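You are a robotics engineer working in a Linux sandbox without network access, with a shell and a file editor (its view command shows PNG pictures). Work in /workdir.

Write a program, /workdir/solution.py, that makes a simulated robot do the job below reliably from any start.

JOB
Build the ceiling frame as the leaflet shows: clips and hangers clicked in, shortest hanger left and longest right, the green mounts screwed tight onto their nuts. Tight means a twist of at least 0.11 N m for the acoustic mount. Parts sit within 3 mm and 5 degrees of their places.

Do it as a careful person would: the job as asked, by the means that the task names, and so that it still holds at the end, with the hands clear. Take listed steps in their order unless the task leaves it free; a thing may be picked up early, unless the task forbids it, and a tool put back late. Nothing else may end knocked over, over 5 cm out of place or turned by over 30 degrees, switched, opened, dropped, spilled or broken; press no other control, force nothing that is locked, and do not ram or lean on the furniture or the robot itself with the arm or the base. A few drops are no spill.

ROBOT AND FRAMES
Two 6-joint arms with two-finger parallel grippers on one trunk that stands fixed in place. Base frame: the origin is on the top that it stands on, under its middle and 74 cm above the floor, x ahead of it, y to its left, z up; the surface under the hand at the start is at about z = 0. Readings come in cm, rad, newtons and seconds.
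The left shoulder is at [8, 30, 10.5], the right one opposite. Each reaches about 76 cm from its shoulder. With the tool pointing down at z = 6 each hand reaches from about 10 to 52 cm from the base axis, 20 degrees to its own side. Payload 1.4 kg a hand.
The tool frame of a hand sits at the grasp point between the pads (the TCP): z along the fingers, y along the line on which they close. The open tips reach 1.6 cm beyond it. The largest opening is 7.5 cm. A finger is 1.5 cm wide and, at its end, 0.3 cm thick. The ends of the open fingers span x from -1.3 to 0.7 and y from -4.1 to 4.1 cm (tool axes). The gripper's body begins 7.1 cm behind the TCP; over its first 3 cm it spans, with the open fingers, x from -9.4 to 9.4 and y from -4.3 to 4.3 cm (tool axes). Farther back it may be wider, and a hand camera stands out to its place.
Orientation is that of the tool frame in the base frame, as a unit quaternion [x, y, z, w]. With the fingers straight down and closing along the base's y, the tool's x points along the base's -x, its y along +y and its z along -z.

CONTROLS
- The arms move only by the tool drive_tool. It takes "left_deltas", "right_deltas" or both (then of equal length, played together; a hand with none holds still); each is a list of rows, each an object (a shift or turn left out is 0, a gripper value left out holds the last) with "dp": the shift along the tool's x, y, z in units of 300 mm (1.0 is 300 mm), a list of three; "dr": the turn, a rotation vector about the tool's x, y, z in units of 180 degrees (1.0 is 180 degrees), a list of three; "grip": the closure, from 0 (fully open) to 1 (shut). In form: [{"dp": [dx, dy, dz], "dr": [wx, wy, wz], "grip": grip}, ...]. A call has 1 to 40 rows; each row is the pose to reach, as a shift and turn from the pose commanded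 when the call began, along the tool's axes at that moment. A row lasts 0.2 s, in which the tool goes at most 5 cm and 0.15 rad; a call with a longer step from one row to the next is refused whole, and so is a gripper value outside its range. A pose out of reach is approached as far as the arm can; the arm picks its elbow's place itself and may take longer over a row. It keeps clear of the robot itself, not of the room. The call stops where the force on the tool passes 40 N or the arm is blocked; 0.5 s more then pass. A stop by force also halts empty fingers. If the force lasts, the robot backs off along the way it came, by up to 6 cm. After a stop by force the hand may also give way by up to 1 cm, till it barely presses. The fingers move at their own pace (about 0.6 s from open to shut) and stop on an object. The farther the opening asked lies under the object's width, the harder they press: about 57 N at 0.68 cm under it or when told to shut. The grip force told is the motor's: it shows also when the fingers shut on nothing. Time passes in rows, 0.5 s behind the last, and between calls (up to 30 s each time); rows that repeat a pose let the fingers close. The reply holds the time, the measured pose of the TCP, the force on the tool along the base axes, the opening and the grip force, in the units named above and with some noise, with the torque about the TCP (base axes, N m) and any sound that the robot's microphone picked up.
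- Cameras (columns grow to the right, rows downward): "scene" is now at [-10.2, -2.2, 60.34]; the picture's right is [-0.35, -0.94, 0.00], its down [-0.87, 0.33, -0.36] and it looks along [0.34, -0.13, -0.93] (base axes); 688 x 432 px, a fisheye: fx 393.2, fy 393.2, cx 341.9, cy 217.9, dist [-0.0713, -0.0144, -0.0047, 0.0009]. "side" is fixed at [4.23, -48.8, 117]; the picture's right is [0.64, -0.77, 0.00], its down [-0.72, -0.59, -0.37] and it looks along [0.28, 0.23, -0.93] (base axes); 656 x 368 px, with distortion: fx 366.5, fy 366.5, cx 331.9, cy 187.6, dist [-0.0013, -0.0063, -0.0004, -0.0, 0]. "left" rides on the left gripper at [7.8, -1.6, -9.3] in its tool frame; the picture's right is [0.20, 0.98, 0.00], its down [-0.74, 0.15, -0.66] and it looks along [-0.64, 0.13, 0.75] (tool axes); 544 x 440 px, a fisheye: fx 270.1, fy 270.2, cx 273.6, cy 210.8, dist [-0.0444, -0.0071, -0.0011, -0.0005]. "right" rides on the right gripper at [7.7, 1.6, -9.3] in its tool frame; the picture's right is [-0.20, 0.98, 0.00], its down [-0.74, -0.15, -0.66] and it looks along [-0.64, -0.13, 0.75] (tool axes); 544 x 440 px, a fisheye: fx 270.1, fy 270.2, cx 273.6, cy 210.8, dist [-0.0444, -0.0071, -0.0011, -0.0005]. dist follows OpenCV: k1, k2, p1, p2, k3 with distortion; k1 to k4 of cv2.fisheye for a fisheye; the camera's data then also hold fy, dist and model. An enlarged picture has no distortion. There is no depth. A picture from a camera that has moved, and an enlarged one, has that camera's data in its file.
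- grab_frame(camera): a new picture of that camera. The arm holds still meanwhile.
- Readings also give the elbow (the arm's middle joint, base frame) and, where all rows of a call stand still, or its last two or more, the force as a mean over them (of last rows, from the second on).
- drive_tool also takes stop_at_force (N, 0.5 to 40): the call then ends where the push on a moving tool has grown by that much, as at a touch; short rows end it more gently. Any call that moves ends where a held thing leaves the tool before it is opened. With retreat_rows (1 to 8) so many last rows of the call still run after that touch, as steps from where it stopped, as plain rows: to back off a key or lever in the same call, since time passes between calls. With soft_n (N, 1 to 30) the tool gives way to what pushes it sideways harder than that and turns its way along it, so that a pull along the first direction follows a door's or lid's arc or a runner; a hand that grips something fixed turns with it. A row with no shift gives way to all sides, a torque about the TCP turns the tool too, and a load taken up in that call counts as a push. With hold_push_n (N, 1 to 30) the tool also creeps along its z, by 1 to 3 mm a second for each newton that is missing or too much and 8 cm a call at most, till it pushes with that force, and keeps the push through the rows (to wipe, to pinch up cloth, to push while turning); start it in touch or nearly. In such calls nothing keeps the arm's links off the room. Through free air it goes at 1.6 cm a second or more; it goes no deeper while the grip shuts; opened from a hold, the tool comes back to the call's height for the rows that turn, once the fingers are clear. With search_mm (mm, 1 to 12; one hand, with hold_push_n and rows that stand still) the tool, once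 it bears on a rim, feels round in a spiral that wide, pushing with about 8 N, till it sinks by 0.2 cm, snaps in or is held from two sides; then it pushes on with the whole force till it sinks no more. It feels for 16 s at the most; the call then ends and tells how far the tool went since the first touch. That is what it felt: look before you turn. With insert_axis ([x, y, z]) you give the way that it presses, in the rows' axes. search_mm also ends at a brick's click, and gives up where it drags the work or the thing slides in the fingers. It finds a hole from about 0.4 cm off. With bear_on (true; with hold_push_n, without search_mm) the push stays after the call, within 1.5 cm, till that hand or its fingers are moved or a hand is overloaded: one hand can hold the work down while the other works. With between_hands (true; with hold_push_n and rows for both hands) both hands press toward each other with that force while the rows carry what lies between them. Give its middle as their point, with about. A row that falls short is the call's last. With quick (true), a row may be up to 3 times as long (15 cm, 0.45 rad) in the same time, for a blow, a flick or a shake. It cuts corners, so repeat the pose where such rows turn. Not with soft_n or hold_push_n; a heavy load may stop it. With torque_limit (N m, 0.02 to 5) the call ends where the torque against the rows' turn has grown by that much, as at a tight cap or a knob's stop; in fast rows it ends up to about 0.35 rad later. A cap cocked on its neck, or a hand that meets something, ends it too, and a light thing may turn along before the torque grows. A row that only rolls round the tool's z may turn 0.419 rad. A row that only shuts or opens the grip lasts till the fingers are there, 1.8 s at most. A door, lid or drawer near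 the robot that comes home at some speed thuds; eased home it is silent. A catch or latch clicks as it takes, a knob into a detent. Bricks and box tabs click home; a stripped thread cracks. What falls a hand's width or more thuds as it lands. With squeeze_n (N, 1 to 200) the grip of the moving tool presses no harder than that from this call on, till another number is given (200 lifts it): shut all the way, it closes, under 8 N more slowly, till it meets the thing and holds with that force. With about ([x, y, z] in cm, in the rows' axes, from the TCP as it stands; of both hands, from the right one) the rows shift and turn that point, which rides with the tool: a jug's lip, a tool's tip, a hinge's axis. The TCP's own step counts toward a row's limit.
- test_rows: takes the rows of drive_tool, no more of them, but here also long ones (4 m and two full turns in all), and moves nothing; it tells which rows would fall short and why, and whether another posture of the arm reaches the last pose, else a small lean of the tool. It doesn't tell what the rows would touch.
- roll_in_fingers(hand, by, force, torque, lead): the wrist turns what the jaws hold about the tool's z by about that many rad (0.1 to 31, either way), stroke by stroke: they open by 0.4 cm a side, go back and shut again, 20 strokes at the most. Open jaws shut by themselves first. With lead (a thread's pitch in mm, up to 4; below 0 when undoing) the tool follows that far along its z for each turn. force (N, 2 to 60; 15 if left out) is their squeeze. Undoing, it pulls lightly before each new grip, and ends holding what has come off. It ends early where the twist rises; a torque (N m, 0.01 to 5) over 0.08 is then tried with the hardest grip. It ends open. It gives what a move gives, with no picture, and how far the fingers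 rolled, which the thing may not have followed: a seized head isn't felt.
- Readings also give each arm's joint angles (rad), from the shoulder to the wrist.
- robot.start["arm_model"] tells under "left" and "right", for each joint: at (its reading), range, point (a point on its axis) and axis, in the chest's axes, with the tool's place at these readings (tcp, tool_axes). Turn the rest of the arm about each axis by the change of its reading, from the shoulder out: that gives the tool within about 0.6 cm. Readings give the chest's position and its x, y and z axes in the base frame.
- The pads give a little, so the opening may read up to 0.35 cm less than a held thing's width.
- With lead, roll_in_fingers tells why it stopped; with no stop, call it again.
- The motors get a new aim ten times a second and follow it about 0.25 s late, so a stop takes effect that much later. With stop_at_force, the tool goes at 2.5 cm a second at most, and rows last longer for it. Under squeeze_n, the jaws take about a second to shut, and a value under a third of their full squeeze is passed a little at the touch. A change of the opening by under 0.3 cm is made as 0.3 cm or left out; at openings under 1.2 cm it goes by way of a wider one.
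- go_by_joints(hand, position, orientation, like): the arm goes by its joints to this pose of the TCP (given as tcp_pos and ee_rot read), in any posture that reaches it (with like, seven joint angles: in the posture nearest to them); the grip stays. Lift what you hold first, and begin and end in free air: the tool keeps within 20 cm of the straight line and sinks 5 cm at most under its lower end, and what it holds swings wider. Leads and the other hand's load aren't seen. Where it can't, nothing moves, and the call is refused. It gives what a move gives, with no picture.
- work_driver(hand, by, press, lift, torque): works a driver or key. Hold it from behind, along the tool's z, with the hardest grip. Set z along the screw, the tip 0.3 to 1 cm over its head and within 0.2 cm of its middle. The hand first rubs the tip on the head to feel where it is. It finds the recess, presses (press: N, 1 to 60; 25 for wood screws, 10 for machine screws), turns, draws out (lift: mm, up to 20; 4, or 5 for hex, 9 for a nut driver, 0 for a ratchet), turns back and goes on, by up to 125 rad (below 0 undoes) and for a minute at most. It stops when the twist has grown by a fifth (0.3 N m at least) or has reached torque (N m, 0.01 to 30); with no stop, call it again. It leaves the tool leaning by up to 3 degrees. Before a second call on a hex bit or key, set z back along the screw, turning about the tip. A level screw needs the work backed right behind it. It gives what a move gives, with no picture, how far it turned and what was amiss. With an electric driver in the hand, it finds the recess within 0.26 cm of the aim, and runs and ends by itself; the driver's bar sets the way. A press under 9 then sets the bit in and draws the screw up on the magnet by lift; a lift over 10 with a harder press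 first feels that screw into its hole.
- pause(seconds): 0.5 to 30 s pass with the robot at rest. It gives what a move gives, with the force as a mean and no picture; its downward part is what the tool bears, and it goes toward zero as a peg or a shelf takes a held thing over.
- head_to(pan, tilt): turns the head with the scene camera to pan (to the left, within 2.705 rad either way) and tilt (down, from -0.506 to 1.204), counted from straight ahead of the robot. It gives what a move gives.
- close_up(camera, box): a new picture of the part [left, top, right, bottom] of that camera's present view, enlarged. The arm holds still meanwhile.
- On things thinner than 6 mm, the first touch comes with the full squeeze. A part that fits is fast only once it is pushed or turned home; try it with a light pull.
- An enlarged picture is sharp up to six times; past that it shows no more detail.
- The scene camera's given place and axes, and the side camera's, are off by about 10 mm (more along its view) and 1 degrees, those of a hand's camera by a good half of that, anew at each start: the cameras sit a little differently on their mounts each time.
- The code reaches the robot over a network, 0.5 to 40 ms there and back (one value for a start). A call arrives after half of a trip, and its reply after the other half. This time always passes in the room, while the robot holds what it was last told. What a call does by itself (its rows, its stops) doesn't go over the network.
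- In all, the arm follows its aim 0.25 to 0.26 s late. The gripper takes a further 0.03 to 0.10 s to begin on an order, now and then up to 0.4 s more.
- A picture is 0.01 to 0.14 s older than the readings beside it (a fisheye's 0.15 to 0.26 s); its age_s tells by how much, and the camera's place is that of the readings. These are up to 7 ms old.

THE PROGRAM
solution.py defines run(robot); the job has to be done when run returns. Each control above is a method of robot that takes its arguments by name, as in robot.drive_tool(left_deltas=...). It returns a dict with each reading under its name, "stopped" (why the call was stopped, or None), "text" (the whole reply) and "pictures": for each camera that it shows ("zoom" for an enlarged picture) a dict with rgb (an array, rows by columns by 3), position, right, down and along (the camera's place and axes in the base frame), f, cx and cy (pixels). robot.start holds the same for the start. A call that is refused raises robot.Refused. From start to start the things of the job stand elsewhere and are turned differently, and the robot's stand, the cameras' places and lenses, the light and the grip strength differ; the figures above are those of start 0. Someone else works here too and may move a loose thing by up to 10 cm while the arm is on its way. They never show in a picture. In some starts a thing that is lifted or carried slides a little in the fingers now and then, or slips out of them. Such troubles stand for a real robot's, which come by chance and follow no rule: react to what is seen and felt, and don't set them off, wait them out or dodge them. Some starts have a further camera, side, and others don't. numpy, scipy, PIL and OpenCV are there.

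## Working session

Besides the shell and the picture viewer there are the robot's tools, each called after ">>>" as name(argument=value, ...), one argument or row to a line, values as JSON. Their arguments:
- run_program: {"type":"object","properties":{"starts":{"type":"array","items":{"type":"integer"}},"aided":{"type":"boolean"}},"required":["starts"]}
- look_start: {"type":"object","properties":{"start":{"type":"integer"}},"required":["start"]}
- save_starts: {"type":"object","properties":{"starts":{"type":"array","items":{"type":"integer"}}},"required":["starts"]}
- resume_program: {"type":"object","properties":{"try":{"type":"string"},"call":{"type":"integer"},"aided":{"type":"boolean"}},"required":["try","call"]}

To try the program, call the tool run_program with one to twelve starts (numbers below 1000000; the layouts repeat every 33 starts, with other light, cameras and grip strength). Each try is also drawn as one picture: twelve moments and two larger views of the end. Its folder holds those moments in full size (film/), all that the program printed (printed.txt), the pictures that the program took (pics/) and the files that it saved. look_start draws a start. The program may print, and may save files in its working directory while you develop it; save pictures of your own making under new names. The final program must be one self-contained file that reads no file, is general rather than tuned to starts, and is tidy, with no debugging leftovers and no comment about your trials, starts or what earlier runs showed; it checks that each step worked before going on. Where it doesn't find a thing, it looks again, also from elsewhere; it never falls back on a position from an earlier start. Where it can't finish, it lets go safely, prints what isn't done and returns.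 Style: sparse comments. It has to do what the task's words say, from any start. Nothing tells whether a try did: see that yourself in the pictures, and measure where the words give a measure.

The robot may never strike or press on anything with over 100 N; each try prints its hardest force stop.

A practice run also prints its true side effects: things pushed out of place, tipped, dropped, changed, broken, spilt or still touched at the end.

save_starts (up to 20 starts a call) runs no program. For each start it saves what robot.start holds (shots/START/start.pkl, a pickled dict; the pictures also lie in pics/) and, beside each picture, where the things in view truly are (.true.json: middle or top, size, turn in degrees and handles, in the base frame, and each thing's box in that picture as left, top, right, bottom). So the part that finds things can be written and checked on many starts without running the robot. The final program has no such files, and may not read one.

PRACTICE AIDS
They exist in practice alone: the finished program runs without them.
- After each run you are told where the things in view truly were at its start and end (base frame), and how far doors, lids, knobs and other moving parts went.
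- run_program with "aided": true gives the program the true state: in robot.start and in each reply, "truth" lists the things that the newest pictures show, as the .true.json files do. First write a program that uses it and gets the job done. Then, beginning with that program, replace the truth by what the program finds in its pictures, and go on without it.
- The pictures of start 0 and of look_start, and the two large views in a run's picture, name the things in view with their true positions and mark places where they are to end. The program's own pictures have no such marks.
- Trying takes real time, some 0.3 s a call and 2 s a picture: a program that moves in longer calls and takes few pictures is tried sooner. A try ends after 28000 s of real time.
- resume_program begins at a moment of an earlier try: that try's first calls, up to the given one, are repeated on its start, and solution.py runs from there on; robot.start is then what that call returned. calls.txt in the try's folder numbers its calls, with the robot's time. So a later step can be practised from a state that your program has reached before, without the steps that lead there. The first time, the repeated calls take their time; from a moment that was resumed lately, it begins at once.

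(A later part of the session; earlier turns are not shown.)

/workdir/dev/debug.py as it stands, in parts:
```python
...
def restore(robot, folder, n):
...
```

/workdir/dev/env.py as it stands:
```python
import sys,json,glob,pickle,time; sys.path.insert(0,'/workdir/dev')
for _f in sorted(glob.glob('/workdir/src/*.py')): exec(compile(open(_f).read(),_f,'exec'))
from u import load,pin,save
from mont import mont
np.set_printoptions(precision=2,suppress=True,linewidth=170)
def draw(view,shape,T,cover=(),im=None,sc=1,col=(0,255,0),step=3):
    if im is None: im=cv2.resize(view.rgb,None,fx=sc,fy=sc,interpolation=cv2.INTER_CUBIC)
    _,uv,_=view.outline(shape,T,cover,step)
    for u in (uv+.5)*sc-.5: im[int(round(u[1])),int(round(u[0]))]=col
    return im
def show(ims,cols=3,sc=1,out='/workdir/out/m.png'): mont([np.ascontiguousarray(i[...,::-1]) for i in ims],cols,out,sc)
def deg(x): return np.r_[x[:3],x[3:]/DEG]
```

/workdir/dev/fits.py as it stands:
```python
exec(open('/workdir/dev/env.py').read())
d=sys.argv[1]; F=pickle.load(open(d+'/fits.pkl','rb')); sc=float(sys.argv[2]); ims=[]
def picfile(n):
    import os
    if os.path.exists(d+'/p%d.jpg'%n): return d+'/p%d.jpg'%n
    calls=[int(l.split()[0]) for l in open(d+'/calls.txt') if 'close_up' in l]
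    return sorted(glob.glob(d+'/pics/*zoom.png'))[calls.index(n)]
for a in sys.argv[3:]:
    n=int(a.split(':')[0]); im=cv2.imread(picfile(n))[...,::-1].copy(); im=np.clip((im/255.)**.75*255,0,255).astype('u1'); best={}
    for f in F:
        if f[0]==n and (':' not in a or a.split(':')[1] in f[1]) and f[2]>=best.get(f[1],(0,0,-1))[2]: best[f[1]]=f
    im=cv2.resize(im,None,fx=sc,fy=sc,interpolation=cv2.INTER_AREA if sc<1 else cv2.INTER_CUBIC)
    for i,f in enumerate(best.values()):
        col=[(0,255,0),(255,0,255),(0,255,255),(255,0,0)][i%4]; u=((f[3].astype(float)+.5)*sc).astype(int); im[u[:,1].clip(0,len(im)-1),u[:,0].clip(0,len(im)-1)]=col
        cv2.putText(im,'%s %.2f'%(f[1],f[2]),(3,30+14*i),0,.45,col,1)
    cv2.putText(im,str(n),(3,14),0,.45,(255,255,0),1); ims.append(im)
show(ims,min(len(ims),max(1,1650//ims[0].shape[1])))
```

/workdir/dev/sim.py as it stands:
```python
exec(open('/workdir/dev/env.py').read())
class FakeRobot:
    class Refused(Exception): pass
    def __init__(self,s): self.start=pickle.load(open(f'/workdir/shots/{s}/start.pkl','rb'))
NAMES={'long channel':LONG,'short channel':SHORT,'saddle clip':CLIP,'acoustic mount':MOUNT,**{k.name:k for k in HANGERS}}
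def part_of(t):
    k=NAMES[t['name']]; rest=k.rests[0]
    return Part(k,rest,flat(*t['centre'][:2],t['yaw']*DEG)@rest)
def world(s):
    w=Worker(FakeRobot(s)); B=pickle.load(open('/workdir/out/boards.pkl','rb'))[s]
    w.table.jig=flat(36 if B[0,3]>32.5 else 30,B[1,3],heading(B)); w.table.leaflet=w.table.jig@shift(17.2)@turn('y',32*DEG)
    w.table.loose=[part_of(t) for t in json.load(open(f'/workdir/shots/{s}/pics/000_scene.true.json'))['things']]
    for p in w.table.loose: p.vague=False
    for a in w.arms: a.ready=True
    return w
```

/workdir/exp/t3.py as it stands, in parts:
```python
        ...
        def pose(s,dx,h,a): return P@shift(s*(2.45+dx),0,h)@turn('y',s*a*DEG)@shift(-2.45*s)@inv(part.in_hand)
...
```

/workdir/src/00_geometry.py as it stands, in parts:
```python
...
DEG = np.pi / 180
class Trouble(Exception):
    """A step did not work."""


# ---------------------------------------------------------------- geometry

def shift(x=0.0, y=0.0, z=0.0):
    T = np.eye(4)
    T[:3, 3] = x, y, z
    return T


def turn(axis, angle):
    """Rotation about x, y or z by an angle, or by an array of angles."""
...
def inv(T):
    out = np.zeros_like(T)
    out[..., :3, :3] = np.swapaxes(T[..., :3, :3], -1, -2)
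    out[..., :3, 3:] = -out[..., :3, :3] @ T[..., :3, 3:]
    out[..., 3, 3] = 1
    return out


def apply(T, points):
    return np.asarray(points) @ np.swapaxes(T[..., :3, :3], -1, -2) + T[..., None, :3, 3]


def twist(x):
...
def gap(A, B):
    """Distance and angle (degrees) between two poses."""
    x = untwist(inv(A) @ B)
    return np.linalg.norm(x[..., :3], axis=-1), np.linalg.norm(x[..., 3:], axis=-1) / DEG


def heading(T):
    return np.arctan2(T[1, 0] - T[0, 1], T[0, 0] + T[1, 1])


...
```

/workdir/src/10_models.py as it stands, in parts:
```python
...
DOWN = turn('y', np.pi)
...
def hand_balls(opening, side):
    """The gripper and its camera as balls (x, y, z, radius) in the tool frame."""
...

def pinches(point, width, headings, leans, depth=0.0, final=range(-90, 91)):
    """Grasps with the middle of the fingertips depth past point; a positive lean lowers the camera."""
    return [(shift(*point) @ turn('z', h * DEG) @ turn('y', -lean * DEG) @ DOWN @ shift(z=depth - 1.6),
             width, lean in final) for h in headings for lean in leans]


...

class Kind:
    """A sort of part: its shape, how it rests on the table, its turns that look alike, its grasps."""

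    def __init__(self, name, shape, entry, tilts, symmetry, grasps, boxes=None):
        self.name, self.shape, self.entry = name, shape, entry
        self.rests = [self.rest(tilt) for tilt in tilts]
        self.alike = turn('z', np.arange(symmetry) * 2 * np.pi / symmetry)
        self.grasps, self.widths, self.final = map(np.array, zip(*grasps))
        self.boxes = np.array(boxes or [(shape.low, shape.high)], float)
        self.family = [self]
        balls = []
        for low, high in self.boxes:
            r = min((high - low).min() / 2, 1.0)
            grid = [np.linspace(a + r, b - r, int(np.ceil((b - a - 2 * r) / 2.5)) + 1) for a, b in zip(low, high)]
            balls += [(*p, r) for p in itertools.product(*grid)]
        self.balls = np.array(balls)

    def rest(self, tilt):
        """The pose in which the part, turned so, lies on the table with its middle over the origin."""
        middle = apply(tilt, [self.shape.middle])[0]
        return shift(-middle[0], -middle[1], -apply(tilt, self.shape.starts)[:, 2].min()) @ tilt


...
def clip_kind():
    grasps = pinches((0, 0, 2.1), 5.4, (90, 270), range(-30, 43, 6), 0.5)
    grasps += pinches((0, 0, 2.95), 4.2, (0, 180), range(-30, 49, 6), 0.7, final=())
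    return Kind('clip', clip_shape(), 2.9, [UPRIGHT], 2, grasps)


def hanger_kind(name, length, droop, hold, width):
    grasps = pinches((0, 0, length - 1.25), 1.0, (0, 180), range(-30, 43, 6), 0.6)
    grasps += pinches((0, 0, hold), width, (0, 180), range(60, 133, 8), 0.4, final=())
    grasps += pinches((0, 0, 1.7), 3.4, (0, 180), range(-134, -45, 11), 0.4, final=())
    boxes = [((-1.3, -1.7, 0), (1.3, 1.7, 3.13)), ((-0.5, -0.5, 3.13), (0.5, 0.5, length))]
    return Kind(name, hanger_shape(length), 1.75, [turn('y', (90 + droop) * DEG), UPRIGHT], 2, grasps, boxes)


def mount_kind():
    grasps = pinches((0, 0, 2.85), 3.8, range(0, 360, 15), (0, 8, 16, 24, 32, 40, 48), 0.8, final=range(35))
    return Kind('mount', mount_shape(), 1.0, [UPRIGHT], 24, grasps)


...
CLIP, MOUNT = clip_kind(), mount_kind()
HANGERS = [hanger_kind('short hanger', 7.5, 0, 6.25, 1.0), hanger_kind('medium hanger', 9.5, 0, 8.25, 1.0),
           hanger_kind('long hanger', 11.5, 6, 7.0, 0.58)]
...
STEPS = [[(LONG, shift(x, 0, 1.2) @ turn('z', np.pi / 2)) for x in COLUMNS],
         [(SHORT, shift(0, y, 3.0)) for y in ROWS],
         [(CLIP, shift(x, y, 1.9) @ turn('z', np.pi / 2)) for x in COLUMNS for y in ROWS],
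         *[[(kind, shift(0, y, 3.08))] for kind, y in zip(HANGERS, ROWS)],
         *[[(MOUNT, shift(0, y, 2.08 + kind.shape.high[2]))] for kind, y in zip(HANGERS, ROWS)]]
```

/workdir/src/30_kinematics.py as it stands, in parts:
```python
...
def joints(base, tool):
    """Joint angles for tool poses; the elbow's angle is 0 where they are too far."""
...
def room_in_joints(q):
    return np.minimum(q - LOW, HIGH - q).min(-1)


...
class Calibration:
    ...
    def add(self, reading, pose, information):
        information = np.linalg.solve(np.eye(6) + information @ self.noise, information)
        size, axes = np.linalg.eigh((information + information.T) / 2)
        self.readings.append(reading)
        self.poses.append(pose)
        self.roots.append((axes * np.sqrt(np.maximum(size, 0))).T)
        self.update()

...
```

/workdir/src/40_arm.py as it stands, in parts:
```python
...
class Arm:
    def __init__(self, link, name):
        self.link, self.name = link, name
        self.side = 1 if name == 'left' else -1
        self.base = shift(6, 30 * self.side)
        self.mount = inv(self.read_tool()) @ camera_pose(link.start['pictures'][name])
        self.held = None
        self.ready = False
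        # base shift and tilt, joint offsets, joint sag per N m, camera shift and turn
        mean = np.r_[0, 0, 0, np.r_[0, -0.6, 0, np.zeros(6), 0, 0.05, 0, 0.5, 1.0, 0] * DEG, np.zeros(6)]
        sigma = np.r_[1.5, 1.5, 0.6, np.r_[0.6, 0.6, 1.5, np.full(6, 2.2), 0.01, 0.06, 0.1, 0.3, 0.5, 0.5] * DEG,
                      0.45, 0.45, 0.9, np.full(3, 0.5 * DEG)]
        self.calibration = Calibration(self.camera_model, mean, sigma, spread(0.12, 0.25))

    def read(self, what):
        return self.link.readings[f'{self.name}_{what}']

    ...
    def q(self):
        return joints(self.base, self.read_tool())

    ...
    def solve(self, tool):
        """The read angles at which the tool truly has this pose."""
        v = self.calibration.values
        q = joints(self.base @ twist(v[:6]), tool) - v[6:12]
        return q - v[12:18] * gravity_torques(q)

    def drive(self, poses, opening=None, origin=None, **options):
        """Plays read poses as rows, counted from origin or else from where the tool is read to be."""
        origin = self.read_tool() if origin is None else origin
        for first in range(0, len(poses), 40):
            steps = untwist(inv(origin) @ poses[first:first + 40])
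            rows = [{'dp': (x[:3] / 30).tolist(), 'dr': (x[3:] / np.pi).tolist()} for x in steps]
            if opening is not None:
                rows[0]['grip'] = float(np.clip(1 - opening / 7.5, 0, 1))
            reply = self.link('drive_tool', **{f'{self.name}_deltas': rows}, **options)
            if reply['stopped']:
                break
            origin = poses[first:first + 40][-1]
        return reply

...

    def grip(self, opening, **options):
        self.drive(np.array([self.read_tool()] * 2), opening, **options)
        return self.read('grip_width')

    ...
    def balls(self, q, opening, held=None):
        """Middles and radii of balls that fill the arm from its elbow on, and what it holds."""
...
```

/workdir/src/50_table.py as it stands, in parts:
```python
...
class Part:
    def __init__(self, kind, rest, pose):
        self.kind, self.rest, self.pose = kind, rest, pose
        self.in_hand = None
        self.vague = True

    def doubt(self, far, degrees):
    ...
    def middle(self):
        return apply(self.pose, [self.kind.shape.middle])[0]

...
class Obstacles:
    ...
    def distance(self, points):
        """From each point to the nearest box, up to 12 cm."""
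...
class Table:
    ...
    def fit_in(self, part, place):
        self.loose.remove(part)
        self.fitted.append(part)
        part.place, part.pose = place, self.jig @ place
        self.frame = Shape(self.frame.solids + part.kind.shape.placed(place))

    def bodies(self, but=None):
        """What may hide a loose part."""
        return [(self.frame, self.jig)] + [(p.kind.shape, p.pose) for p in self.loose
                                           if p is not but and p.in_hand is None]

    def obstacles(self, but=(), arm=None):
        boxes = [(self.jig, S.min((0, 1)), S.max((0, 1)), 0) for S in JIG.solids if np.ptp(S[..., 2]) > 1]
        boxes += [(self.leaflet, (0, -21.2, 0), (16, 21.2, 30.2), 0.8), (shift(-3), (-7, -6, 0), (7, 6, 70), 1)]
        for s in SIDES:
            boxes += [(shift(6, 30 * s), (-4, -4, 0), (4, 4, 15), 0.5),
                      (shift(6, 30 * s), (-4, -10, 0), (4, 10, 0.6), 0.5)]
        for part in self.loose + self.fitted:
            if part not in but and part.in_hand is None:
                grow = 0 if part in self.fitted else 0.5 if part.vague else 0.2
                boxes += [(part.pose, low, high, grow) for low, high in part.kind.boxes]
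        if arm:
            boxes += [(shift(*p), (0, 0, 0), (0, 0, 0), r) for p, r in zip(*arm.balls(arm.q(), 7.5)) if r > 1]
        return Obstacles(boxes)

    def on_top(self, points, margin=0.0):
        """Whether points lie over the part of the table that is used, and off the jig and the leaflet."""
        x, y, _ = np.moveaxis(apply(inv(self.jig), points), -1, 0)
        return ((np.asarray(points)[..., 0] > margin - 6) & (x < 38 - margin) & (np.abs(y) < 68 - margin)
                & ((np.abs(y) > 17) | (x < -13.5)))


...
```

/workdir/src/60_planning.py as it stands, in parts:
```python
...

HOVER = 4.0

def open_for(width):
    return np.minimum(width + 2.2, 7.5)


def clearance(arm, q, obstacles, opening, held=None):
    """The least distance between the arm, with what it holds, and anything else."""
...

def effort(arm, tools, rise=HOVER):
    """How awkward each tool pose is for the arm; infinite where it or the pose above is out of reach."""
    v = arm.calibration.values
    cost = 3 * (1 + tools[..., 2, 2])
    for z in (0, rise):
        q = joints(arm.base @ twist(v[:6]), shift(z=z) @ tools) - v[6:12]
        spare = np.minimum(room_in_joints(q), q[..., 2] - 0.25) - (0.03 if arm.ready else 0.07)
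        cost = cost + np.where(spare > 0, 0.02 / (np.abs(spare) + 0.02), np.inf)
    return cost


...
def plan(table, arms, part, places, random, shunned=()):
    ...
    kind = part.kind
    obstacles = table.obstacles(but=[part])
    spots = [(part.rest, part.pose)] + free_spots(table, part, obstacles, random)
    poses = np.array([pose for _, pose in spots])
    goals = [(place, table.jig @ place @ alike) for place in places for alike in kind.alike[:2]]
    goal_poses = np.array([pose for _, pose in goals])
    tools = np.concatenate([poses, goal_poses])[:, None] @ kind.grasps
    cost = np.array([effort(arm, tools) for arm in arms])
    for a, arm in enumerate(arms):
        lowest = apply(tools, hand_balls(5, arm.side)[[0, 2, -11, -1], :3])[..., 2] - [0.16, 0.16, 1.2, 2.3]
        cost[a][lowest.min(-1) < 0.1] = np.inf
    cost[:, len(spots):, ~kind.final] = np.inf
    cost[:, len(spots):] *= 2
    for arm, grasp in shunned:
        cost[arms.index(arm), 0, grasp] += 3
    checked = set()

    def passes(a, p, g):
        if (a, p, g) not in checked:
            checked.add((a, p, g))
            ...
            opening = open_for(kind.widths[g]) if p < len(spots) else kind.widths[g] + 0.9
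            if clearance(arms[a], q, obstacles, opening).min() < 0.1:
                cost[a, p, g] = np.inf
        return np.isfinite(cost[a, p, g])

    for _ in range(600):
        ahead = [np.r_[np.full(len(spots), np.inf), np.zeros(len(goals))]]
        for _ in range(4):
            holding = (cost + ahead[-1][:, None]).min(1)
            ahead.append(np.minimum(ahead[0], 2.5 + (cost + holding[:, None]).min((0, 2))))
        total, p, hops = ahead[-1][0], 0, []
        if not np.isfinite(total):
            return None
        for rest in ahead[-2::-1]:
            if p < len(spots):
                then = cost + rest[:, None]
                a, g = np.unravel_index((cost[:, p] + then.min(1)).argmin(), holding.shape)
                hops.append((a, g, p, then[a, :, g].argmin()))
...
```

```bash
cd /workdir && awk '($1>=286 && $1<=309) || ($1>=366 && $1<=380)' runs/020_start2/log.txt | grep -v "> " | cut -c1-330; python3 dev/fits.py runs/020_start2 0.75 298 309 368 380
```

```text
 286  343.8  . drive r 4  [ 23.2  -58.31   6.45] F [ 0.  -0.1 -0.1] M [ 0.   -0.01  0.02] w 5.28 56.8 
 287  348.1  . drive r 18  [29.11 -2.54  9.75] F [-0.9 -1.6 -1.8] M [-0.01  0.    0.01] w 5.28 57.1 
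 288  348.1  fit right pic 288 clip s 0.58 n 295 sur 0.4 [ 0.03 -0.   -0.   -0.06 -0.49  0.42]
 288  348.1  fit right pic 288 frame s 0.46 n 931 sur 2.1 [-0.09  0.16 -0.12 -0.18 -0.02  0.02]
 289  350.2  . drive r 4  [28.51 -2.01  8.39] F [ 0.1 -0.4  0.4] M [0.   0.05 0.06] w 5.28 56.7 
 290  351.1  . drive r 2  [28.48 -1.92  8.09] F [-0.1  0.6 -0.6] M [-0.03  0.01  0.05] w 5.28 57.0 
 291  352.0  . drive r 2  [28.55 -2.04  8.  ] F [1.3 1.  0.3] M [-0.01  0.03 -0.04] w 5.28 56.6 
 292  353.0  . drive r 2  [28.62 -2.06  7.98] F [1.3 1.7 0.6] M [-0.01 -0.03  0.  ] w 5.28 56.1 
 293  353.0  fit right pic 293 clip s 0.60 n 339 sur 0.3 [ 0.02  0.02  0.02  0.08 -0.32  0.29]
 293  353.0  fit right pic 293 frame s 0.47 n 708 sur 2.2 [ 0.18 -0.04  0.02 -0.3  -0.03 -0.25]
 293  353.0 LINEUP [-0.25  0.18  3.08] [0.3  0.19 0.58]
 294  354.6  . drive r 2  [28.68 -2.18  8.19] F [ 1.4 -0.3 -1. ] M [ 0.    0.02 -0.01] w 5.28 56.6 
 295  355.5  . drive r 2  [28.81 -2.33  8.44] F [-1.6 -0.6 -0.5] M [-0.02  0.    0.  ] w 5.28 56.6 
 296  356.4  . drive r 2  [28.88 -2.22  8.45] F [-1.4 -2.  -1.7] M [0.03 0.01 0.02] w 5.28 56.7 
 297  357.4  . drive r 2  [28.86 -2.2   8.45] F [ 0.3 -0.3 -0.3] M [0.03 0.01 0.04] w 5.28 56.1 
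 298  357.4  fit right pic 298 clip s 0.61 n 323 sur 0.0 [ 0.   -0.   -0.   -0.03 -0.06  0.  ]
 298  357.4  fit right pic 298 frame s 0.45 n 709 sur 2.2 [ 0.14 -0.03 -0.05 -0.33  0.12 -0.2 ]
 298  357.4 LINEUP [0.02 0.02 3.61] [ 0.08 -0.11  0.07]
 299  361.9  . drive r 16 {'stop_at_force': 8} [28.81 -2.3   6.64] F [-1.8 -0.6  0. ] M [0.01 0.   0.02] w 5.28 56.9 stopped in row 16 (right hand): the force on the tool changed by as much as was asked; the commanded pose now lies on the row's line, as far along as the tool got
 300  363.4  . drive r 8 {'stop_at_force': 8} [28.78 -2.22  6.53] F [ 0.3 -0.2  0.7] M [-0.03  0.02 -0.02] w 5.28 56.6 stopped in row 5 (right hand): the force on the tool changed by as much as was asked; the commanded pose now lies on the row's line, as far along as the tool got
 300  363.4 SEATED [-0.05  0.    1.69]
 301  364.9  . drive r 5  [28.87 -2.39  5.43] F [0.3 0.  0.7] M [-0.03  0.02  0.02] w 5.28 56.6 
 302  366.4  . drive r 5  [28.96 -2.42  4.96] F [-0.9  1.3  4.8] M [ 0.1  -0.01  0.01] w 5.28 56.6 
 303  368.0  . drive r 5  [28.97 -2.41  4.83] F [-0.2 -0.4  8.7] M [ 0.12 -0.13  0.  ] w 5.28 56.3 
 304  369.5  . drive r 5  [28.95 -2.43  4.75] F [ 0.7  1.7 17. ] M [ 0.16 -0.06  0.01] w 5.28 56.8 
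 305  371.0  . drive r 5  [28.97 -2.42  4.66] F [-1.  -0.7 19. ] M [ 0.9  -0.4  -0.08] w 5.28 56.3 heard: snap
 306  375.0  . drive r 17  [28.9  -2.27  5.25] F [ 0.4  1.2 -4.5] M [0.06 0.09 0.  ] w 5.28 56.4 
 306  375.0 SNAP True [ 0.09 -0.05  0.39]
 307  376.5  . drive r 2  [28.89 -2.17  5.1 ] F [0.5 0.7 0.1] M [ 0.01 -0.03 -0.02] w 6.29 0.0 
 308  377.9  . drive r 4  [28.73 -2.36  9.99] F [-1.2 -0.2 -1. ] M [ 0.01 -0.02  0.  ] w 6.29 0.0 
 309  377.9  fit right pic 309 frame s 0.52 n 1207 sur 1.4 [ 0.14 -0.01 -0.05  0.04  0.09 -0.03]
 309  377.9  fit right pic 309 clip s 0.66 n 193 sur 0.7 [ 0.02 -0.04 -0.06  0.45  0.44 -0.64]
 309  377.9 INSPECT clip 0.52 0.66 [ 0.02 -0.04 -0.06  0.45  0.44 -0.64]
 366  448.0  fit right pic 366 clip s 0.70 n 337 sur 0.1 [-0.   -0.   -0.   -0.01  0.01 -0.03]
 366  448.0  fit right pic 366 frame s 0.53 n 981 sur 2.3 [ 0.24 -0.12 -0.02  0.14 -0.23 -0.09]
 366  448.0 LINEUP [-0.14  0.09  3.4 ] [0.03 0.38 0.19]
 367  449.7  . drive r 2  [28.82  8.12  8.27] F [-0.4 -0.5 -0.4] M [0.02 0.02 0.  ] w 5.28 56.3 
 368  449.7  fit right pic 368 clip s 0.70 n 333 sur 0.0 [ 0.    0.    0.    0.01 -0.    0.03]
 368  449.7  fit right pic 368 frame s 0.53 n 996 sur 2.0 [ 0.22 -0.1  -0.    0.11 -0.22 -0.1 ]
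 368  449.7 LINEUP [0.01 0.01 3.39] [-0.03  0.05 -0.01]
 369  451.5  . drive r 16 {'stop_at_force': 8} [28.93  7.91  8.24] F [-1.5 -2.3 -1.3] M [0.06 0.   0.04] w 5.28 56.4 stopped in row 2 (right hand): the force on the tool changed by as much as was asked; the commanded pose now lies on the row's line, as far along as the tool got
 370  453.3  . drive r 13 {'stop_at_force': 8} [28.87  7.93  7.74] F [-0.3 -1.7 -0.7] M [0.03 0.   0.01] w 5.28 57.2 stopped in row 6 (right hand): the force on the tool changed by as much as was asked; the commanded pose now lies on the row's line, as far along as the tool got
 370  453.3 SEATED [ 0.08 -0.18  2.87]
 371  454.9  . drive r 5  [28.85  7.92  7.64] F [0.7 0.8 6.9] M [0.11 0.08 0.03] w 5.28 56.1 
 372  456.4  . drive r 5  [28.87  7.87  7.53] F [-1.5 -0.8 11.1] M [0.23 0.05 0.03] w 5.28 56.3 
 373  457.9  . drive r 5  [28.84  7.89  7.45] F [-2.  -3.  16.5] M [0.41 0.12 0.  ] w 5.28 56.5 
 374  459.5  . drive r 5  [28.85  7.84  7.36] F [-1.2 -2.7 21.6] M [0.51 0.13 0.03] w 5.28 57.1 
 375  461.0  . drive r 5  [28.75  7.76  6.78] F [-1.2 -3.  25.1] M [ 0.62 -0.14  0.03] w 5.28 56.7 
 376  462.5  . drive r 5  [28.76  7.71  6.63] F [-1.9 -3.6 29.6] M [ 0.78 -0.05  0.  ] w 5.28 56.3 
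 377  463.6  . drive r 5  [28.93  7.94  7.66] F [-0.6  0.4  3.4] M [ 0.05 -0.08  0.  ] w 5.28 57.0 stops so far: 1 | stopped in row 3 (right hand): the arm was blocked; the commanded pose is now the measured one
 377  463.6 SNAP False [ 0.14 -0.17  2.78]
 378  464.8  . drive r 2  [28.85  7.73  7.37] F [ 0.5 -0.6  0.5] M [0.   0.01 0.03] w 6.27 0.0 stops so far: 1
 379  466.1  . drive r 4  [28.91  7.74 10.78] F [-0.9 -2.1 -1.6] M [0.01 0.02 0.02] w 6.27 0.1 stops so far: 1
 380  466.1  fit right pic 380 frame s 0.54 n 1320 sur 1.8 [ 0.12 -0.1  -0.04  0.2  -0.15 -0.  ]
 380  466.1  fit right pic 380 clip s 0.70 n 195 sur 0.6 [ 0.01 -0.08  0.05  0.5   0.31 -0.24]
 380  466.1 INSPECT clip 0.54 0.70 [ 0.01 -0.08  0.05  0.5   0.31 -0.24]
```

View /workdir/out/m.png

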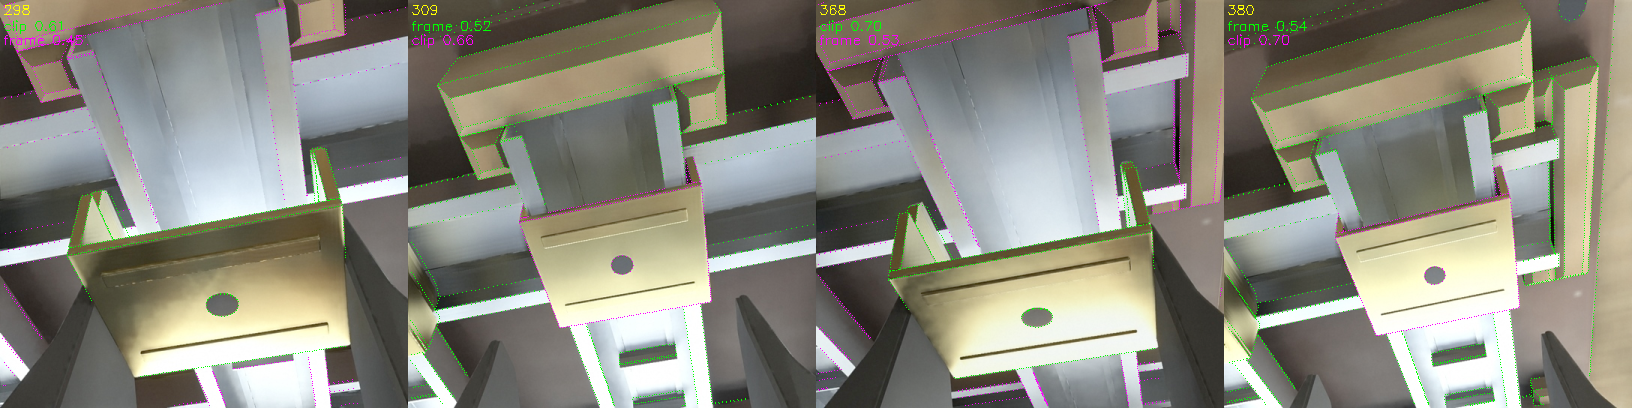

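```bash
cd /workdir && cat >> dev/sim.py <<'E'
def resume(folder,n):
    import os; os.chdir('/tmp'); g=globals()
    if 'restore' not in g: exec(open('/workdir/dev/debug.py').read(),g)
    class R(FakeRobot):
        def pause(self,seconds): return {**self.start,'text':'','stopped':None}
    return restore(R(0),folder,n)
E
ls runs/020_start2/cp*; python3 - <<'E'
exec(open('/workdir/dev/sim.py').read())
w,_=resume('020_start2',428); t=w.table
for p in t.loose: print(p.kind.name,p.middle(),heading(p.pose@inv(p.rest))/DEG,p.vague)
print([(p.kind.name,p.place[:2,3]) for p in t.fitted][5:])
p=[p for p in t.loose if p.kind is CLIP][0]; arm=w.arms[1]
T=p.pose@CLIP.grasps; e=effort(arm,T); q=arm.solve(T); print(e); print(clearance(arm,q,t.obstacles(but=[p]),7.5)); print(q[5],q[18])
for al in CLIP.alike:
  T=t.jig@STEPS[2][1][1]@al@CLIP.grasps[CLIP.final]
  for arm in w.arms: print(effort(arm,T), clearance(arm,arm.solve(T),t.obstacles(but=[p]),6.3))
E
```

```text
runs/020_start2/cp_310.pkl
runs/020_start2/cp_348.pkl
runs/020_start2/cp_381.pkl
runs/020_start2/cp_396.pkl
runs/020_start2/cp_428.pkl
mount [46.4  29.76  1.51] 18.57527090267321 True
mount [44.07 21.91  1.51] 6.699827620220175 True
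mount [57.93 48.95  1.51] 4.382134432215683 True
short hanger [38.2  48.77  1.3 ] -28.55325080349023 True
clip [ 58.06 -20.59   1.54] 81.96191056613795 True
medium hanger [28.14 52.2   1.3 ] -110.64375448999661 True
long hanger [18.15 47.08  1.07] -52.75948534099714 True
[('clip', array([ -7.2, -10.5])), ('clip', array([-7.2,  0. ])), ('clip', array([  7.2, -10.5])), ('clip', array([-7.2, 10.5])), ('clip', array([ 7.2, 10.5]))]
[ inf  inf  inf  inf  inf  inf  inf  inf  inf  inf  inf  inf  inf  inf  inf  inf  inf  inf  inf  inf  inf  inf 0.36 0.46 0.62 0.81  inf  inf  inf  inf  inf  inf  inf  inf  inf  inf  inf  inf  inf
  inf  inf  inf  inf  inf  inf  inf  inf  inf  inf  inf  inf  inf  inf  inf]
[-1.2  -1.2  -2.3  -2.3  -2.3  -2.3  -2.3  -2.3  -2.03 -1.68 -1.39 -1.37 -1.46 -1.37 -1.45 -1.95 -2.   -2.   -2.   -2.   -2.   -2.   -2.   -1.25 -1.25 -1.11 -1.81 -1.77 -1.71 -1.63 -1.55 -1.48 -1.41
 -1.37 -1.55 -1.93 -1.67 -1.37 -1.25 -1.25 -0.84 -1.25 -1.32 -2.   -2.   -1.74 -1.68 -1.89 -2.11 -2.3  -2.3  -2.3  -2.3  -2.3 ]
[ 0.17  0.96  0.56  1.65 -0.03 -2.82] [ 0.12  1.28  0.01  1.88 -0.03  0.27]
[ inf  inf  inf  inf  inf  inf  inf  inf  inf  inf  inf  inf  inf  inf  inf  inf  inf  inf  inf  inf  inf 0.44 0.36 0.47 0.63 0.82] [ 0.24  0.28  0.32  0.37  0.43  0.49  0.45  0.09 -0.27 -0.4  -0.4  -0.65 -2.3  -1.25 -1.25 -0.8  -0.64 -0.4  -0.27 -0.06  0.41  0.37  0.34  0.31  0.29 -0.81]
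[ inf  inf  inf  inf  inf  inf  inf  inf  inf  inf  inf  inf  inf  inf  inf  inf  inf  inf  inf  inf 0.27 0.25 0.33 0.46 0.62 0.81] [ 0.24  0.28  0.32  0.37  0.43  0.49  0.45  0.4   0.37 -0.16 -0.4  -0.4  -0.44 -1.25 -0.92 -0.74 -0.4  -0.27  0.36  0.45  0.4   0.37  0.34  0.31  0.29 -0.81]
[ inf  inf  inf  inf  inf  inf  inf  inf 0.44 0.36 0.47 0.63 0.82  inf  inf  inf  inf  inf  inf  inf  inf  inf  inf  inf  inf  inf] [-1.25 -1.25 -0.8  -0.64 -0.4  -0.27 -0.06  0.41  0.37  0.34  0.31  0.29 -0.81  0.24  0.28  0.32  0.37  0.43  0.49  0.45  0.09 -0.27 -0.4  -0.4  -0.65 -2.3 ]
[ inf  inf  inf  inf  inf  inf  inf 0.27 0.25 0.33 0.46 0.62 0.81  inf  inf  inf  inf  inf  inf  inf  inf  inf  inf  inf  inf  inf] [-1.25 -0.92 -0.74 -0.4  -0.27  0.36  0.45  0.4   0.37  0.34  0.31  0.29 -0.81  0.24  0.28  0.32  0.37  0.43  0.49  0.45  0.4   0.37 -0.16 -0.4  -0.4  -0.44]
```

```bash
cd /workdir && python3 - <<'E'
s=open('src/00_geometry.py').read()
s=s.replace('''    """A step did not work."""
''','''    """A step did not work."""


class Lost(Trouble):
    """A part is no longer where it was known to be."""

    def __init__(self, part):
        super().__init__(f'the {part.kind.name} is gone')
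        self.part = part
''')
open('src/00_geometry.py','w').write(s)

s=open('src/10_models.py').read()
old=s[s.index("def pinches("):s.index("class Kind:")]
s=s.replace(old,'''class Grasp:
    """A tool pose in a part's frame; a final one serves to fit the part."""

    def __init__(self, pose, width, final):
        self.pose, self.width, self.final = pose, width, final


def pinches(point, width, headings, leans, depth=0.0, final=range(-90, 91)):
    """Grasps with the middle of the fingertips depth past point; a positive lean lowers the camera."""
    return [Grasp(shift(*point) @ turn('z', h * DEG) @ turn('y', -lean * DEG) @ DOWN @ shift(z=depth - 1.6),
                  width, lean in final) for h in headings for lean in leans]


''')
s=s.replace("        self.grasps, self.widths, self.final = map(np.array, zip(*grasps))\n","        self.grasps = grasps\n")
s=s.replace("range(-30, 43, 6), 0.5)","range(-36, 55, 6), 0.5, final=range(-30, 43))").replace("range(-30, 49, 6), 0.7","range(-36, 61, 6), 0.7")
s=s.replace("(0, 8, 16, 24, 32, 40, 48), 0.8","range(0, 57, 8), 0.8")
s=s.replace("range(60, 133, 8)","range(52, 141, 8)").replace("range(-134, -45, 11)","range(-130, -41, 8)")
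open('src/10_models.py','w').write(s)

s=open('src/40_arm.py').read()
s=s.replace('''            if reply['stopped']:
                break
            origin''','''            if self.held and self.read('grip_width') < 0.25:
                raise Lost(self.release())
            if reply['stopped']:
                break
            origin''')
s=s.replace('''    def grip(self, opening''','''    def release(self):
        part, self.held = self.held, None
        part.pose, part.in_hand = self.tool() @ part.in_hand, None
        return part

    def grip(self, opening''')
open('src/40_arm.py','w').write(s)

s=open('src/50_table.py').read()
s=s.replace("((np.abs(y) > 17) | (x < -13.5)))","((np.abs(y) > np.where(x > 17, 22, 17)) | (x < -13.5)))")
open('src/50_table.py','w').write(s)

s=open('src/60_planning.py').read()
s=s.replace("HOVER = 4.0","BACK = shift(z=-4)")
s=s[:s.index("def effort(")]+'''def effort(arm, tools):
    """How awkward each tool pose is for the arm; infinite where it is out of reach or too near the table."""
    v = arm.calibration.values
    q = joints(arm.base @ twist(v[:6]), tools) - v[6:12]
    spare = np.minimum(room_in_joints(q), q[..., 2] - 0.17) - (0.03 if arm.ready else 0.06)
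    low = hand_balls(5, arm.side)[[0, 2, -11, -1]]
    free = (spare > 0) & ((apply(tools, low[:, :3])[..., 2] - low[:, 3]).min(-1) > 0.1)
    return np.where(free, 1.5 * (1 + tools[..., 2, 2]) + 0.02 / (np.abs(spare) + 0.02), np.inf)


class Hop:
    """One carry of a part: by which arm, in which grasp, to which pose, and that in a rest or at a place."""

    def __init__(self, cost, part, arm, grasp, pose, rest=None, place=None):
        self.cost, self.part, self.arm, self.grasp = cost, part, arm, grasp
        self.pose, self.rest, self.place = pose, rest, place


def free_spots(table, part, obstacles, random):
    """Poses and rests on the table in which the part has room."""
    spots = []
    for rest in part.kind.rests[:2 if part.kind in HANGERS else 1]:
        poses = turn('z', random.integers(24, size=4000) * 15 * DEG)
        poses[:, :2, 3] = random.uniform((8, -60), (54, 60), (4000, 2))
        feet = apply(poses @ rest, part.kind.balls[:, :3]) * [1, 1, 0]
        free = table.on_top(feet, 10).all(1) & (obstacles.distance(feet).min(1) > 4.0)
        spots += [(pose @ rest, rest, None) for pose in poses[free][:150 if part.kind is MOUNT else 700]]
    return spots


def plan(table, arms, part, places, random, regrasps=3):
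    """The first hop of the best way to bring a part to one of the places, by way of the table if need be."""
    kind, obstacles = part.kind, table.obstacles(but=[part])
    stops = [(part.pose, part.rest, None)] + (free_spots(table, part, obstacles, random) if regrasps else [])
    spots = len(stops)
    stops += [(table.jig @ place @ alike, None, place) for place in places for alike in kind.alike[:2]]
    grasps = kind.grasps + ([Grasp(inv(part.in_hand), part.grasp.width, part.grasp.final)] if part.held() else [])
    tools = np.array([stop[0] for stop in stops])[:, None] @ np.array([grasp.pose for grasp in grasps])
    above = tools @ BACK
    above[1:spots] = shift(z=2) @ tools[1:spots] @ shift(z=-1)
    above[spots:] = shift(z=kind.entry + 1.5) @ tools[spots:]
    cost = np.array([effort(arm, tools) + effort(arm, above) for arm in arms])
    cost[:, spots:] *= [2 if grasp.final else np.inf for grasp in grasps]
    for arm, grasp, stop in part.failed:
        near = gap(tools[slice(spots, None) if stop else 0], stop @ grasp.pose if stop else part.pose @ grasp.pose)
    checked = set()
    if part.held():
        first = [arm.held is part for arm in arms].index(True), 0, len(grasps) - 1
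        cost[:, 0], cost[first] = np.inf, 0
        checked.add(first)

    def passes(a, p, g):
        if (a, p, g) not in checked:
            checked.add((a, p, g))
            q = arms[a].solve(np.array([tools[p, g], tools[p, g] @ shift(z=-1), above[p, g]]))
            opening = open_for(grasps[g].width) if p < spots else grasps[g].width + 0.9
            if clearance(arms[a], q, obstacles, opening).min() < 0.1:
                cost[a, p, g] = np.inf
        return np.isfinite(cost[a, p, g])

    for _ in range(600):
        ahead = [np.r_[np.full(spots, np.inf), np.zeros(len(stops) - spots)]]
        for _ in range(1 + regrasps):
            holding = (cost + ahead[-1][:, None]).min(1)
            ahead.append(np.minimum(ahead[0], 2.5 + (cost + holding[:, None]).min((0, 2))))
        total, p, hops = ahead[-1][0], 0, []
        if not np.isfinite(total):
            return None
        for remaining in ahead[-2::-1]:
            if p < spots:
                then = cost + remaining[:, None]
                then[:, 0] = np.inf
                a, g = np.unravel_index((cost[:, p] + then.min(1)).argmin(), holding.shape)
                hops.append((a, g, p, then[a, :, g].argmin()))
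                p = hops[-1][3]
        if all([passes(a, p, g) and passes(a, to, g) for a, g, p, to in hops]):
            a, g, _, to = hops[0]
            return Hop(total, part, arms[a], grasps[g], *stops[to])
    return None
'''
s=s.replace('''    for arm, grasp, stop in part.failed:
        near = gap(tools[slice(spots, None) if stop else 0], stop @ grasp.pose if stop else part.pose @ grasp.pose)
''','''    for a, arm in enumerate(arms):
        for tool in arm.failed:
            cost[a] += 2.0 * (np.abs(tools - tool) < [0.15, 0.15, 0.15, 1.5]).all((2, 3))
''')
s=s.replace("            holding = (cost + ahead[-1][:, None]).min(1)\n","            holding = (cost + ahead[-1][:, None])[:, 1:].min(1)\n")
open('src/60_planning.py','w').write(s)
s=open('src/50_table.py').read()
s=s.replace('''        self.in_hand = None
        self.vague = True
''','''        self.in_hand = self.grasp = None
        self.vague = True

    def held(self):
        return self.in_hand is not None
''').replace("p is not but and p.in_hand is None","p is not but and not p.held()").replace("part not in but and part.in_hand is None","part not in but and not part.held()")
open('src/50_table.py','w').write(s)
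s=open('src/40_arm.py').read()
s=s.replace("        self.ready = False\n","        self.ready = False\n        self.failed = []\n")
open('src/40_arm.py','w').write(s)
E
cat > dev/t_plan.py <<'E'
exec(open('/workdir/dev/sim.py').read())
for s in map(int,sys.argv[1:]):
    w=world(s); t=w.table; t0=time.time(); out=[]
    for step in STEPS:
        places=[p for _,p in step]; kind=step[0][0]
        while places:
            cands=[p for p in t.loose if p.kind is kind]
            if not cands: break
            hops=[h for h in (plan(t,w.arms,p,places,w.random,0) for p in cands) if h] or [h for h in (plan(t,w.arms,p,places,w.random) for p in cands) if h]
            if not hops:
                p=cands[0]; m=p.middle()[:2]; d=m-[6,30*np.sign(m[1])]
                out.append('FAIL(%s r%.0f rel%.0f)'%(kind.name,np.linalg.norm(d),((heading(p.pose@inv(p.rest))-np.arctan2(d[1],d[0]))/DEG+180)%360-180)); t.fit_in(p,places.pop(0)); continue
            h=min(hops,key=lambda h:h.cost); seq=''
            for _ in range(6):
                T=h.pose@h.grasp.pose
                seq+='%s%d'%(h.arm.name[0].upper(),np.arccos(-T[2,2])/DEG+.5)
                if h.place is not None: break
                h.part.rest,h.part.pose=h.rest,h.pose; h=plan(t,w.arms,h.part,places,w.random)
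                if h is None: break
            if h is None or h.place is None: out.append('LOST '+kind.name+seq); t.fit_in(cands[0],places.pop(0)); continue
            out.append(seq); t.fit_in(h.part,h.place); places=[p for p in places if p is not h.place]
        out.append('|')
    print(s,int(t.jig[1,3]),' '.join(out),'%.0fs'%(time.time()-t0),flush=True)
E
(python3 dev/t_plan.py $(seq 0 2 32) > /tmp/a.txt 2>&1 &  python3 dev/t_plan.py $(seq 1 2 32) > /tmp/b.txt 2>&1; wait); sort -n /tmp/a.txt /tmp/b.txt
```

```text
0 -16 R0 R0 | R8 L16 L24 | R6 R6 R6 R12 R30 R42R12 | L42R12 | L10R42R12 | L68R12 | L24 | L32R16 | | 5s
1 12 R8 R8L0 | L0 L8 L8 | R6 R18 R12 R0L6 R0L6 R18L6 | L42L6 | FAIL(medium hanger r51 rel85) | L4L60L24 | L8 | L16L16 | | 7s
2 0 R0 R8 | R8 L8 L8 | R6 R6 R6 R18 R18 R18L12 | L2L52L12 | L42L18 | L60R18 | L16 | L24 | | 5s
3 -11 R0 R8 | L8 R16 L24 | R6 R6 R6 R6 R12 R18 | L2R42R12 | L10R42R12 | L68R12 | L16 | L0R16 | | 5s
4 -16 R0 R0 | R8 L16 L24 | R0 R0 R6 R6 R24 R30R12 | L0R42R12 | L32L42R12 | L2L60R12 | L32R16 | L40R16 | | 6s
5 24 L0 L16 | L0 L8 FAIL(short channel r23 rel-35) | L0 R12 R0L6 R0L6 R6L6 R12L6 | L34R52L6 | FAIL(medium hanger r63 rel-19) | L12R60L12 | L8 | FAIL(mount r59 rel85) | | 8s
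6 -17 R0 R16 | L16 L0R0 L0R0 | R0 R6 R6 R6 R18 R30 | L68R12 | L42R12 | L2L60R12 | L32 | L24R16 | | 6s
7 4 R8 L16 | L0 L8 L16 | R6 R6 R12 R12 R24 R18L6 | L8L42L6 | L42L18 | L6L60R18 | L8 | L24 | | 5s
8 23 L0 L0 | L0 L0 L8 | R12 L42 L42 R6L6 R6L6 R12L6 | L42L6 | FAIL(medium hanger r60 rel-53) | L60L12 | L8 | L48L16 | | 6s
9 -16 R0 R0 | R8 L16 L24 | R0 R6 R6 R12 R18 R24 | L2R42R12 | L10R42R12 | L68R12 | L24 | L16R16 | | 5s
10 -15 R0 R0 | R0 L16 R0 | R6 R6 R6 R12 R12 R24R12 | L68R12 | L76R12 | L60R12 | L24 | R32 | | 4s
11 -1 R0 R8 | L0 L8 L16 | R0 R0 R6 R12 R6 R24 | L42L6 | L42L18 | L68R12 | L8 | L24L16 | | 4s
12 23 L32L0 L0 | L0 L0 L8 | L6 R12 L12 R0L6 R6L6 R12L6 | L18R42L6 | L42L12 | L60L12 | L16 | L32 | | 7s
13 -27 R0 R8 | R8 R8 R8 | R6 R6 R12 R12 R30 R36 | L52R6 | L52R12 | L60R12 | L32R8 | L48R16 | | 4s
14 -8 R0 R8 | L8 R0 L16 | R0 R6 R6 R6 R12 R24 | L0L42L12 | L52R12 | L2L60R12 | L16 | L32 | | 5s
15 -16 R0 FAIL(long channel r57 rel-128) | R8 L16 L40 | R0 R6 R6 R6 R6 R18 | L42R12 | L42R12 | L68R12 | L24 | L40R16 | | 4s
16 23 L0 L16 | L0 L0 L8 | R12 R6L6 R6L6 R6L6 R24L6 R36L6 | FAIL(short hanger r57 rel99) | L18R42L12 | L60L12 | L8 | L32 | | 9s
17 12 L8 R0L0 | L0 L8 L8 | R6 R18 R12 R0L6 R6L6 R0L6 | L10R42L6 | L42L12 | L68L24 | L0 | L40L16 | | 7s
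18 -16 R0 R0 | R8 L16 L40 | R0 R6 R6 R12 R24 R42R12 | L2R42R12 | L42R12 | L60R12 | R24 | L32R16 | | 5s
19 -26 R0 R0 | R0 R8 R8 | R0 R6 R12 R36 R36 R48R6 | R42R6 | L42R12 | L60R12 | R8 | L32R16 | | 4s
20 -28 R16 FAIL(long channel r34 rel34) | R0 R8 R16 | R6 R6 R12 R12 R36 FAIL(clip r67 rel-51) | R42R6 | L42R12 | L68R12 | R24 | L16R16 | | 4s
21 -25 R0 R8 | R8 R8 FAIL(short channel r24 rel178) | R6 R6 R18 R36 R42 R54R6 | L42R12 | L10R42R12 | L2L60R12 | R32 | L16R16 | | 6s
22 -6 R0 R8 | L8 L16 FAIL(short channel r26 rel-2) | R6 R6 R6 R6 R12 R18L12 | L2L52L12 | L76R12 | L2L60R12 | L16 | L16R16 | | 6s
23 -16 R0 R8 | R8 L16 L40 | R0 R6 R6 R6 R12 R36 | L2R42R12 | L42R6 | L2L60R12 | R24 | L32R16 | | 5s
24 25 L0 L8 | L0 L0 L8 | R12 L30 L36 R0L6 R0L0 R24L6 | L42L6 | L34R42L12 | L2L60L12 | L16 | FAIL(mount r60 rel145) | | 7s
25 -6 R0 R8 | L8 R8 L16 | R0 R6 R6 R6 R12 R24 | L2L52L12 | L42R18 | L6L60R12 | L16 | L24 | | 5s
26 -8 R0 R8 | L8 L16 L0R0 | R0 R6 R6 R6 R12 R18 | L52L12 | L42R18 | L68R12 | L16 | L24R16 | | 4s
27 -17 R0 R0 | R8 L16 L0R0 | R0 R6 R6 R6 R12 R18 | L2R42R12 | L0R42R12 | L68R12 | L32 | L16R16 | | 5s
28 12 L0 R0L0 | L0 L8 L8 | R6 R18 R12 R0L6 R6L6 R18L6 | L42L6 | L42L12 | L4L60L18 | L8 | L40L16 | | 7s
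29 9 R8 R16 | L0 L0 L8 | R0 R12 R6 R24 R0L0 R0L6 | L10L52L6 | L42L12 | L6L60R18 | L24 | L32L16 | | 6s
30 23 L0 L8 | L0 L8 L8 | L12 R12 L12 L30 R6L6 R6L6 | L2R42L6 | L34R42L6 | L10L60L12 | L8 | L24 | | 6s
31 23 L0 L16 | L0 L0 L8 | L0 R12 L42 R0L6 R12L6 R24L6 | L26R42L6 | L68L12 | L14L60L12 | L8 | L16 | | 7s
32 -6 R0 R8 | L8 R0 L16 | R0 R6 R6 R6 R12 R36L12 | L42L12 | L0R42R12 | L68R12 | L32 | L16R16 | | 5s
```

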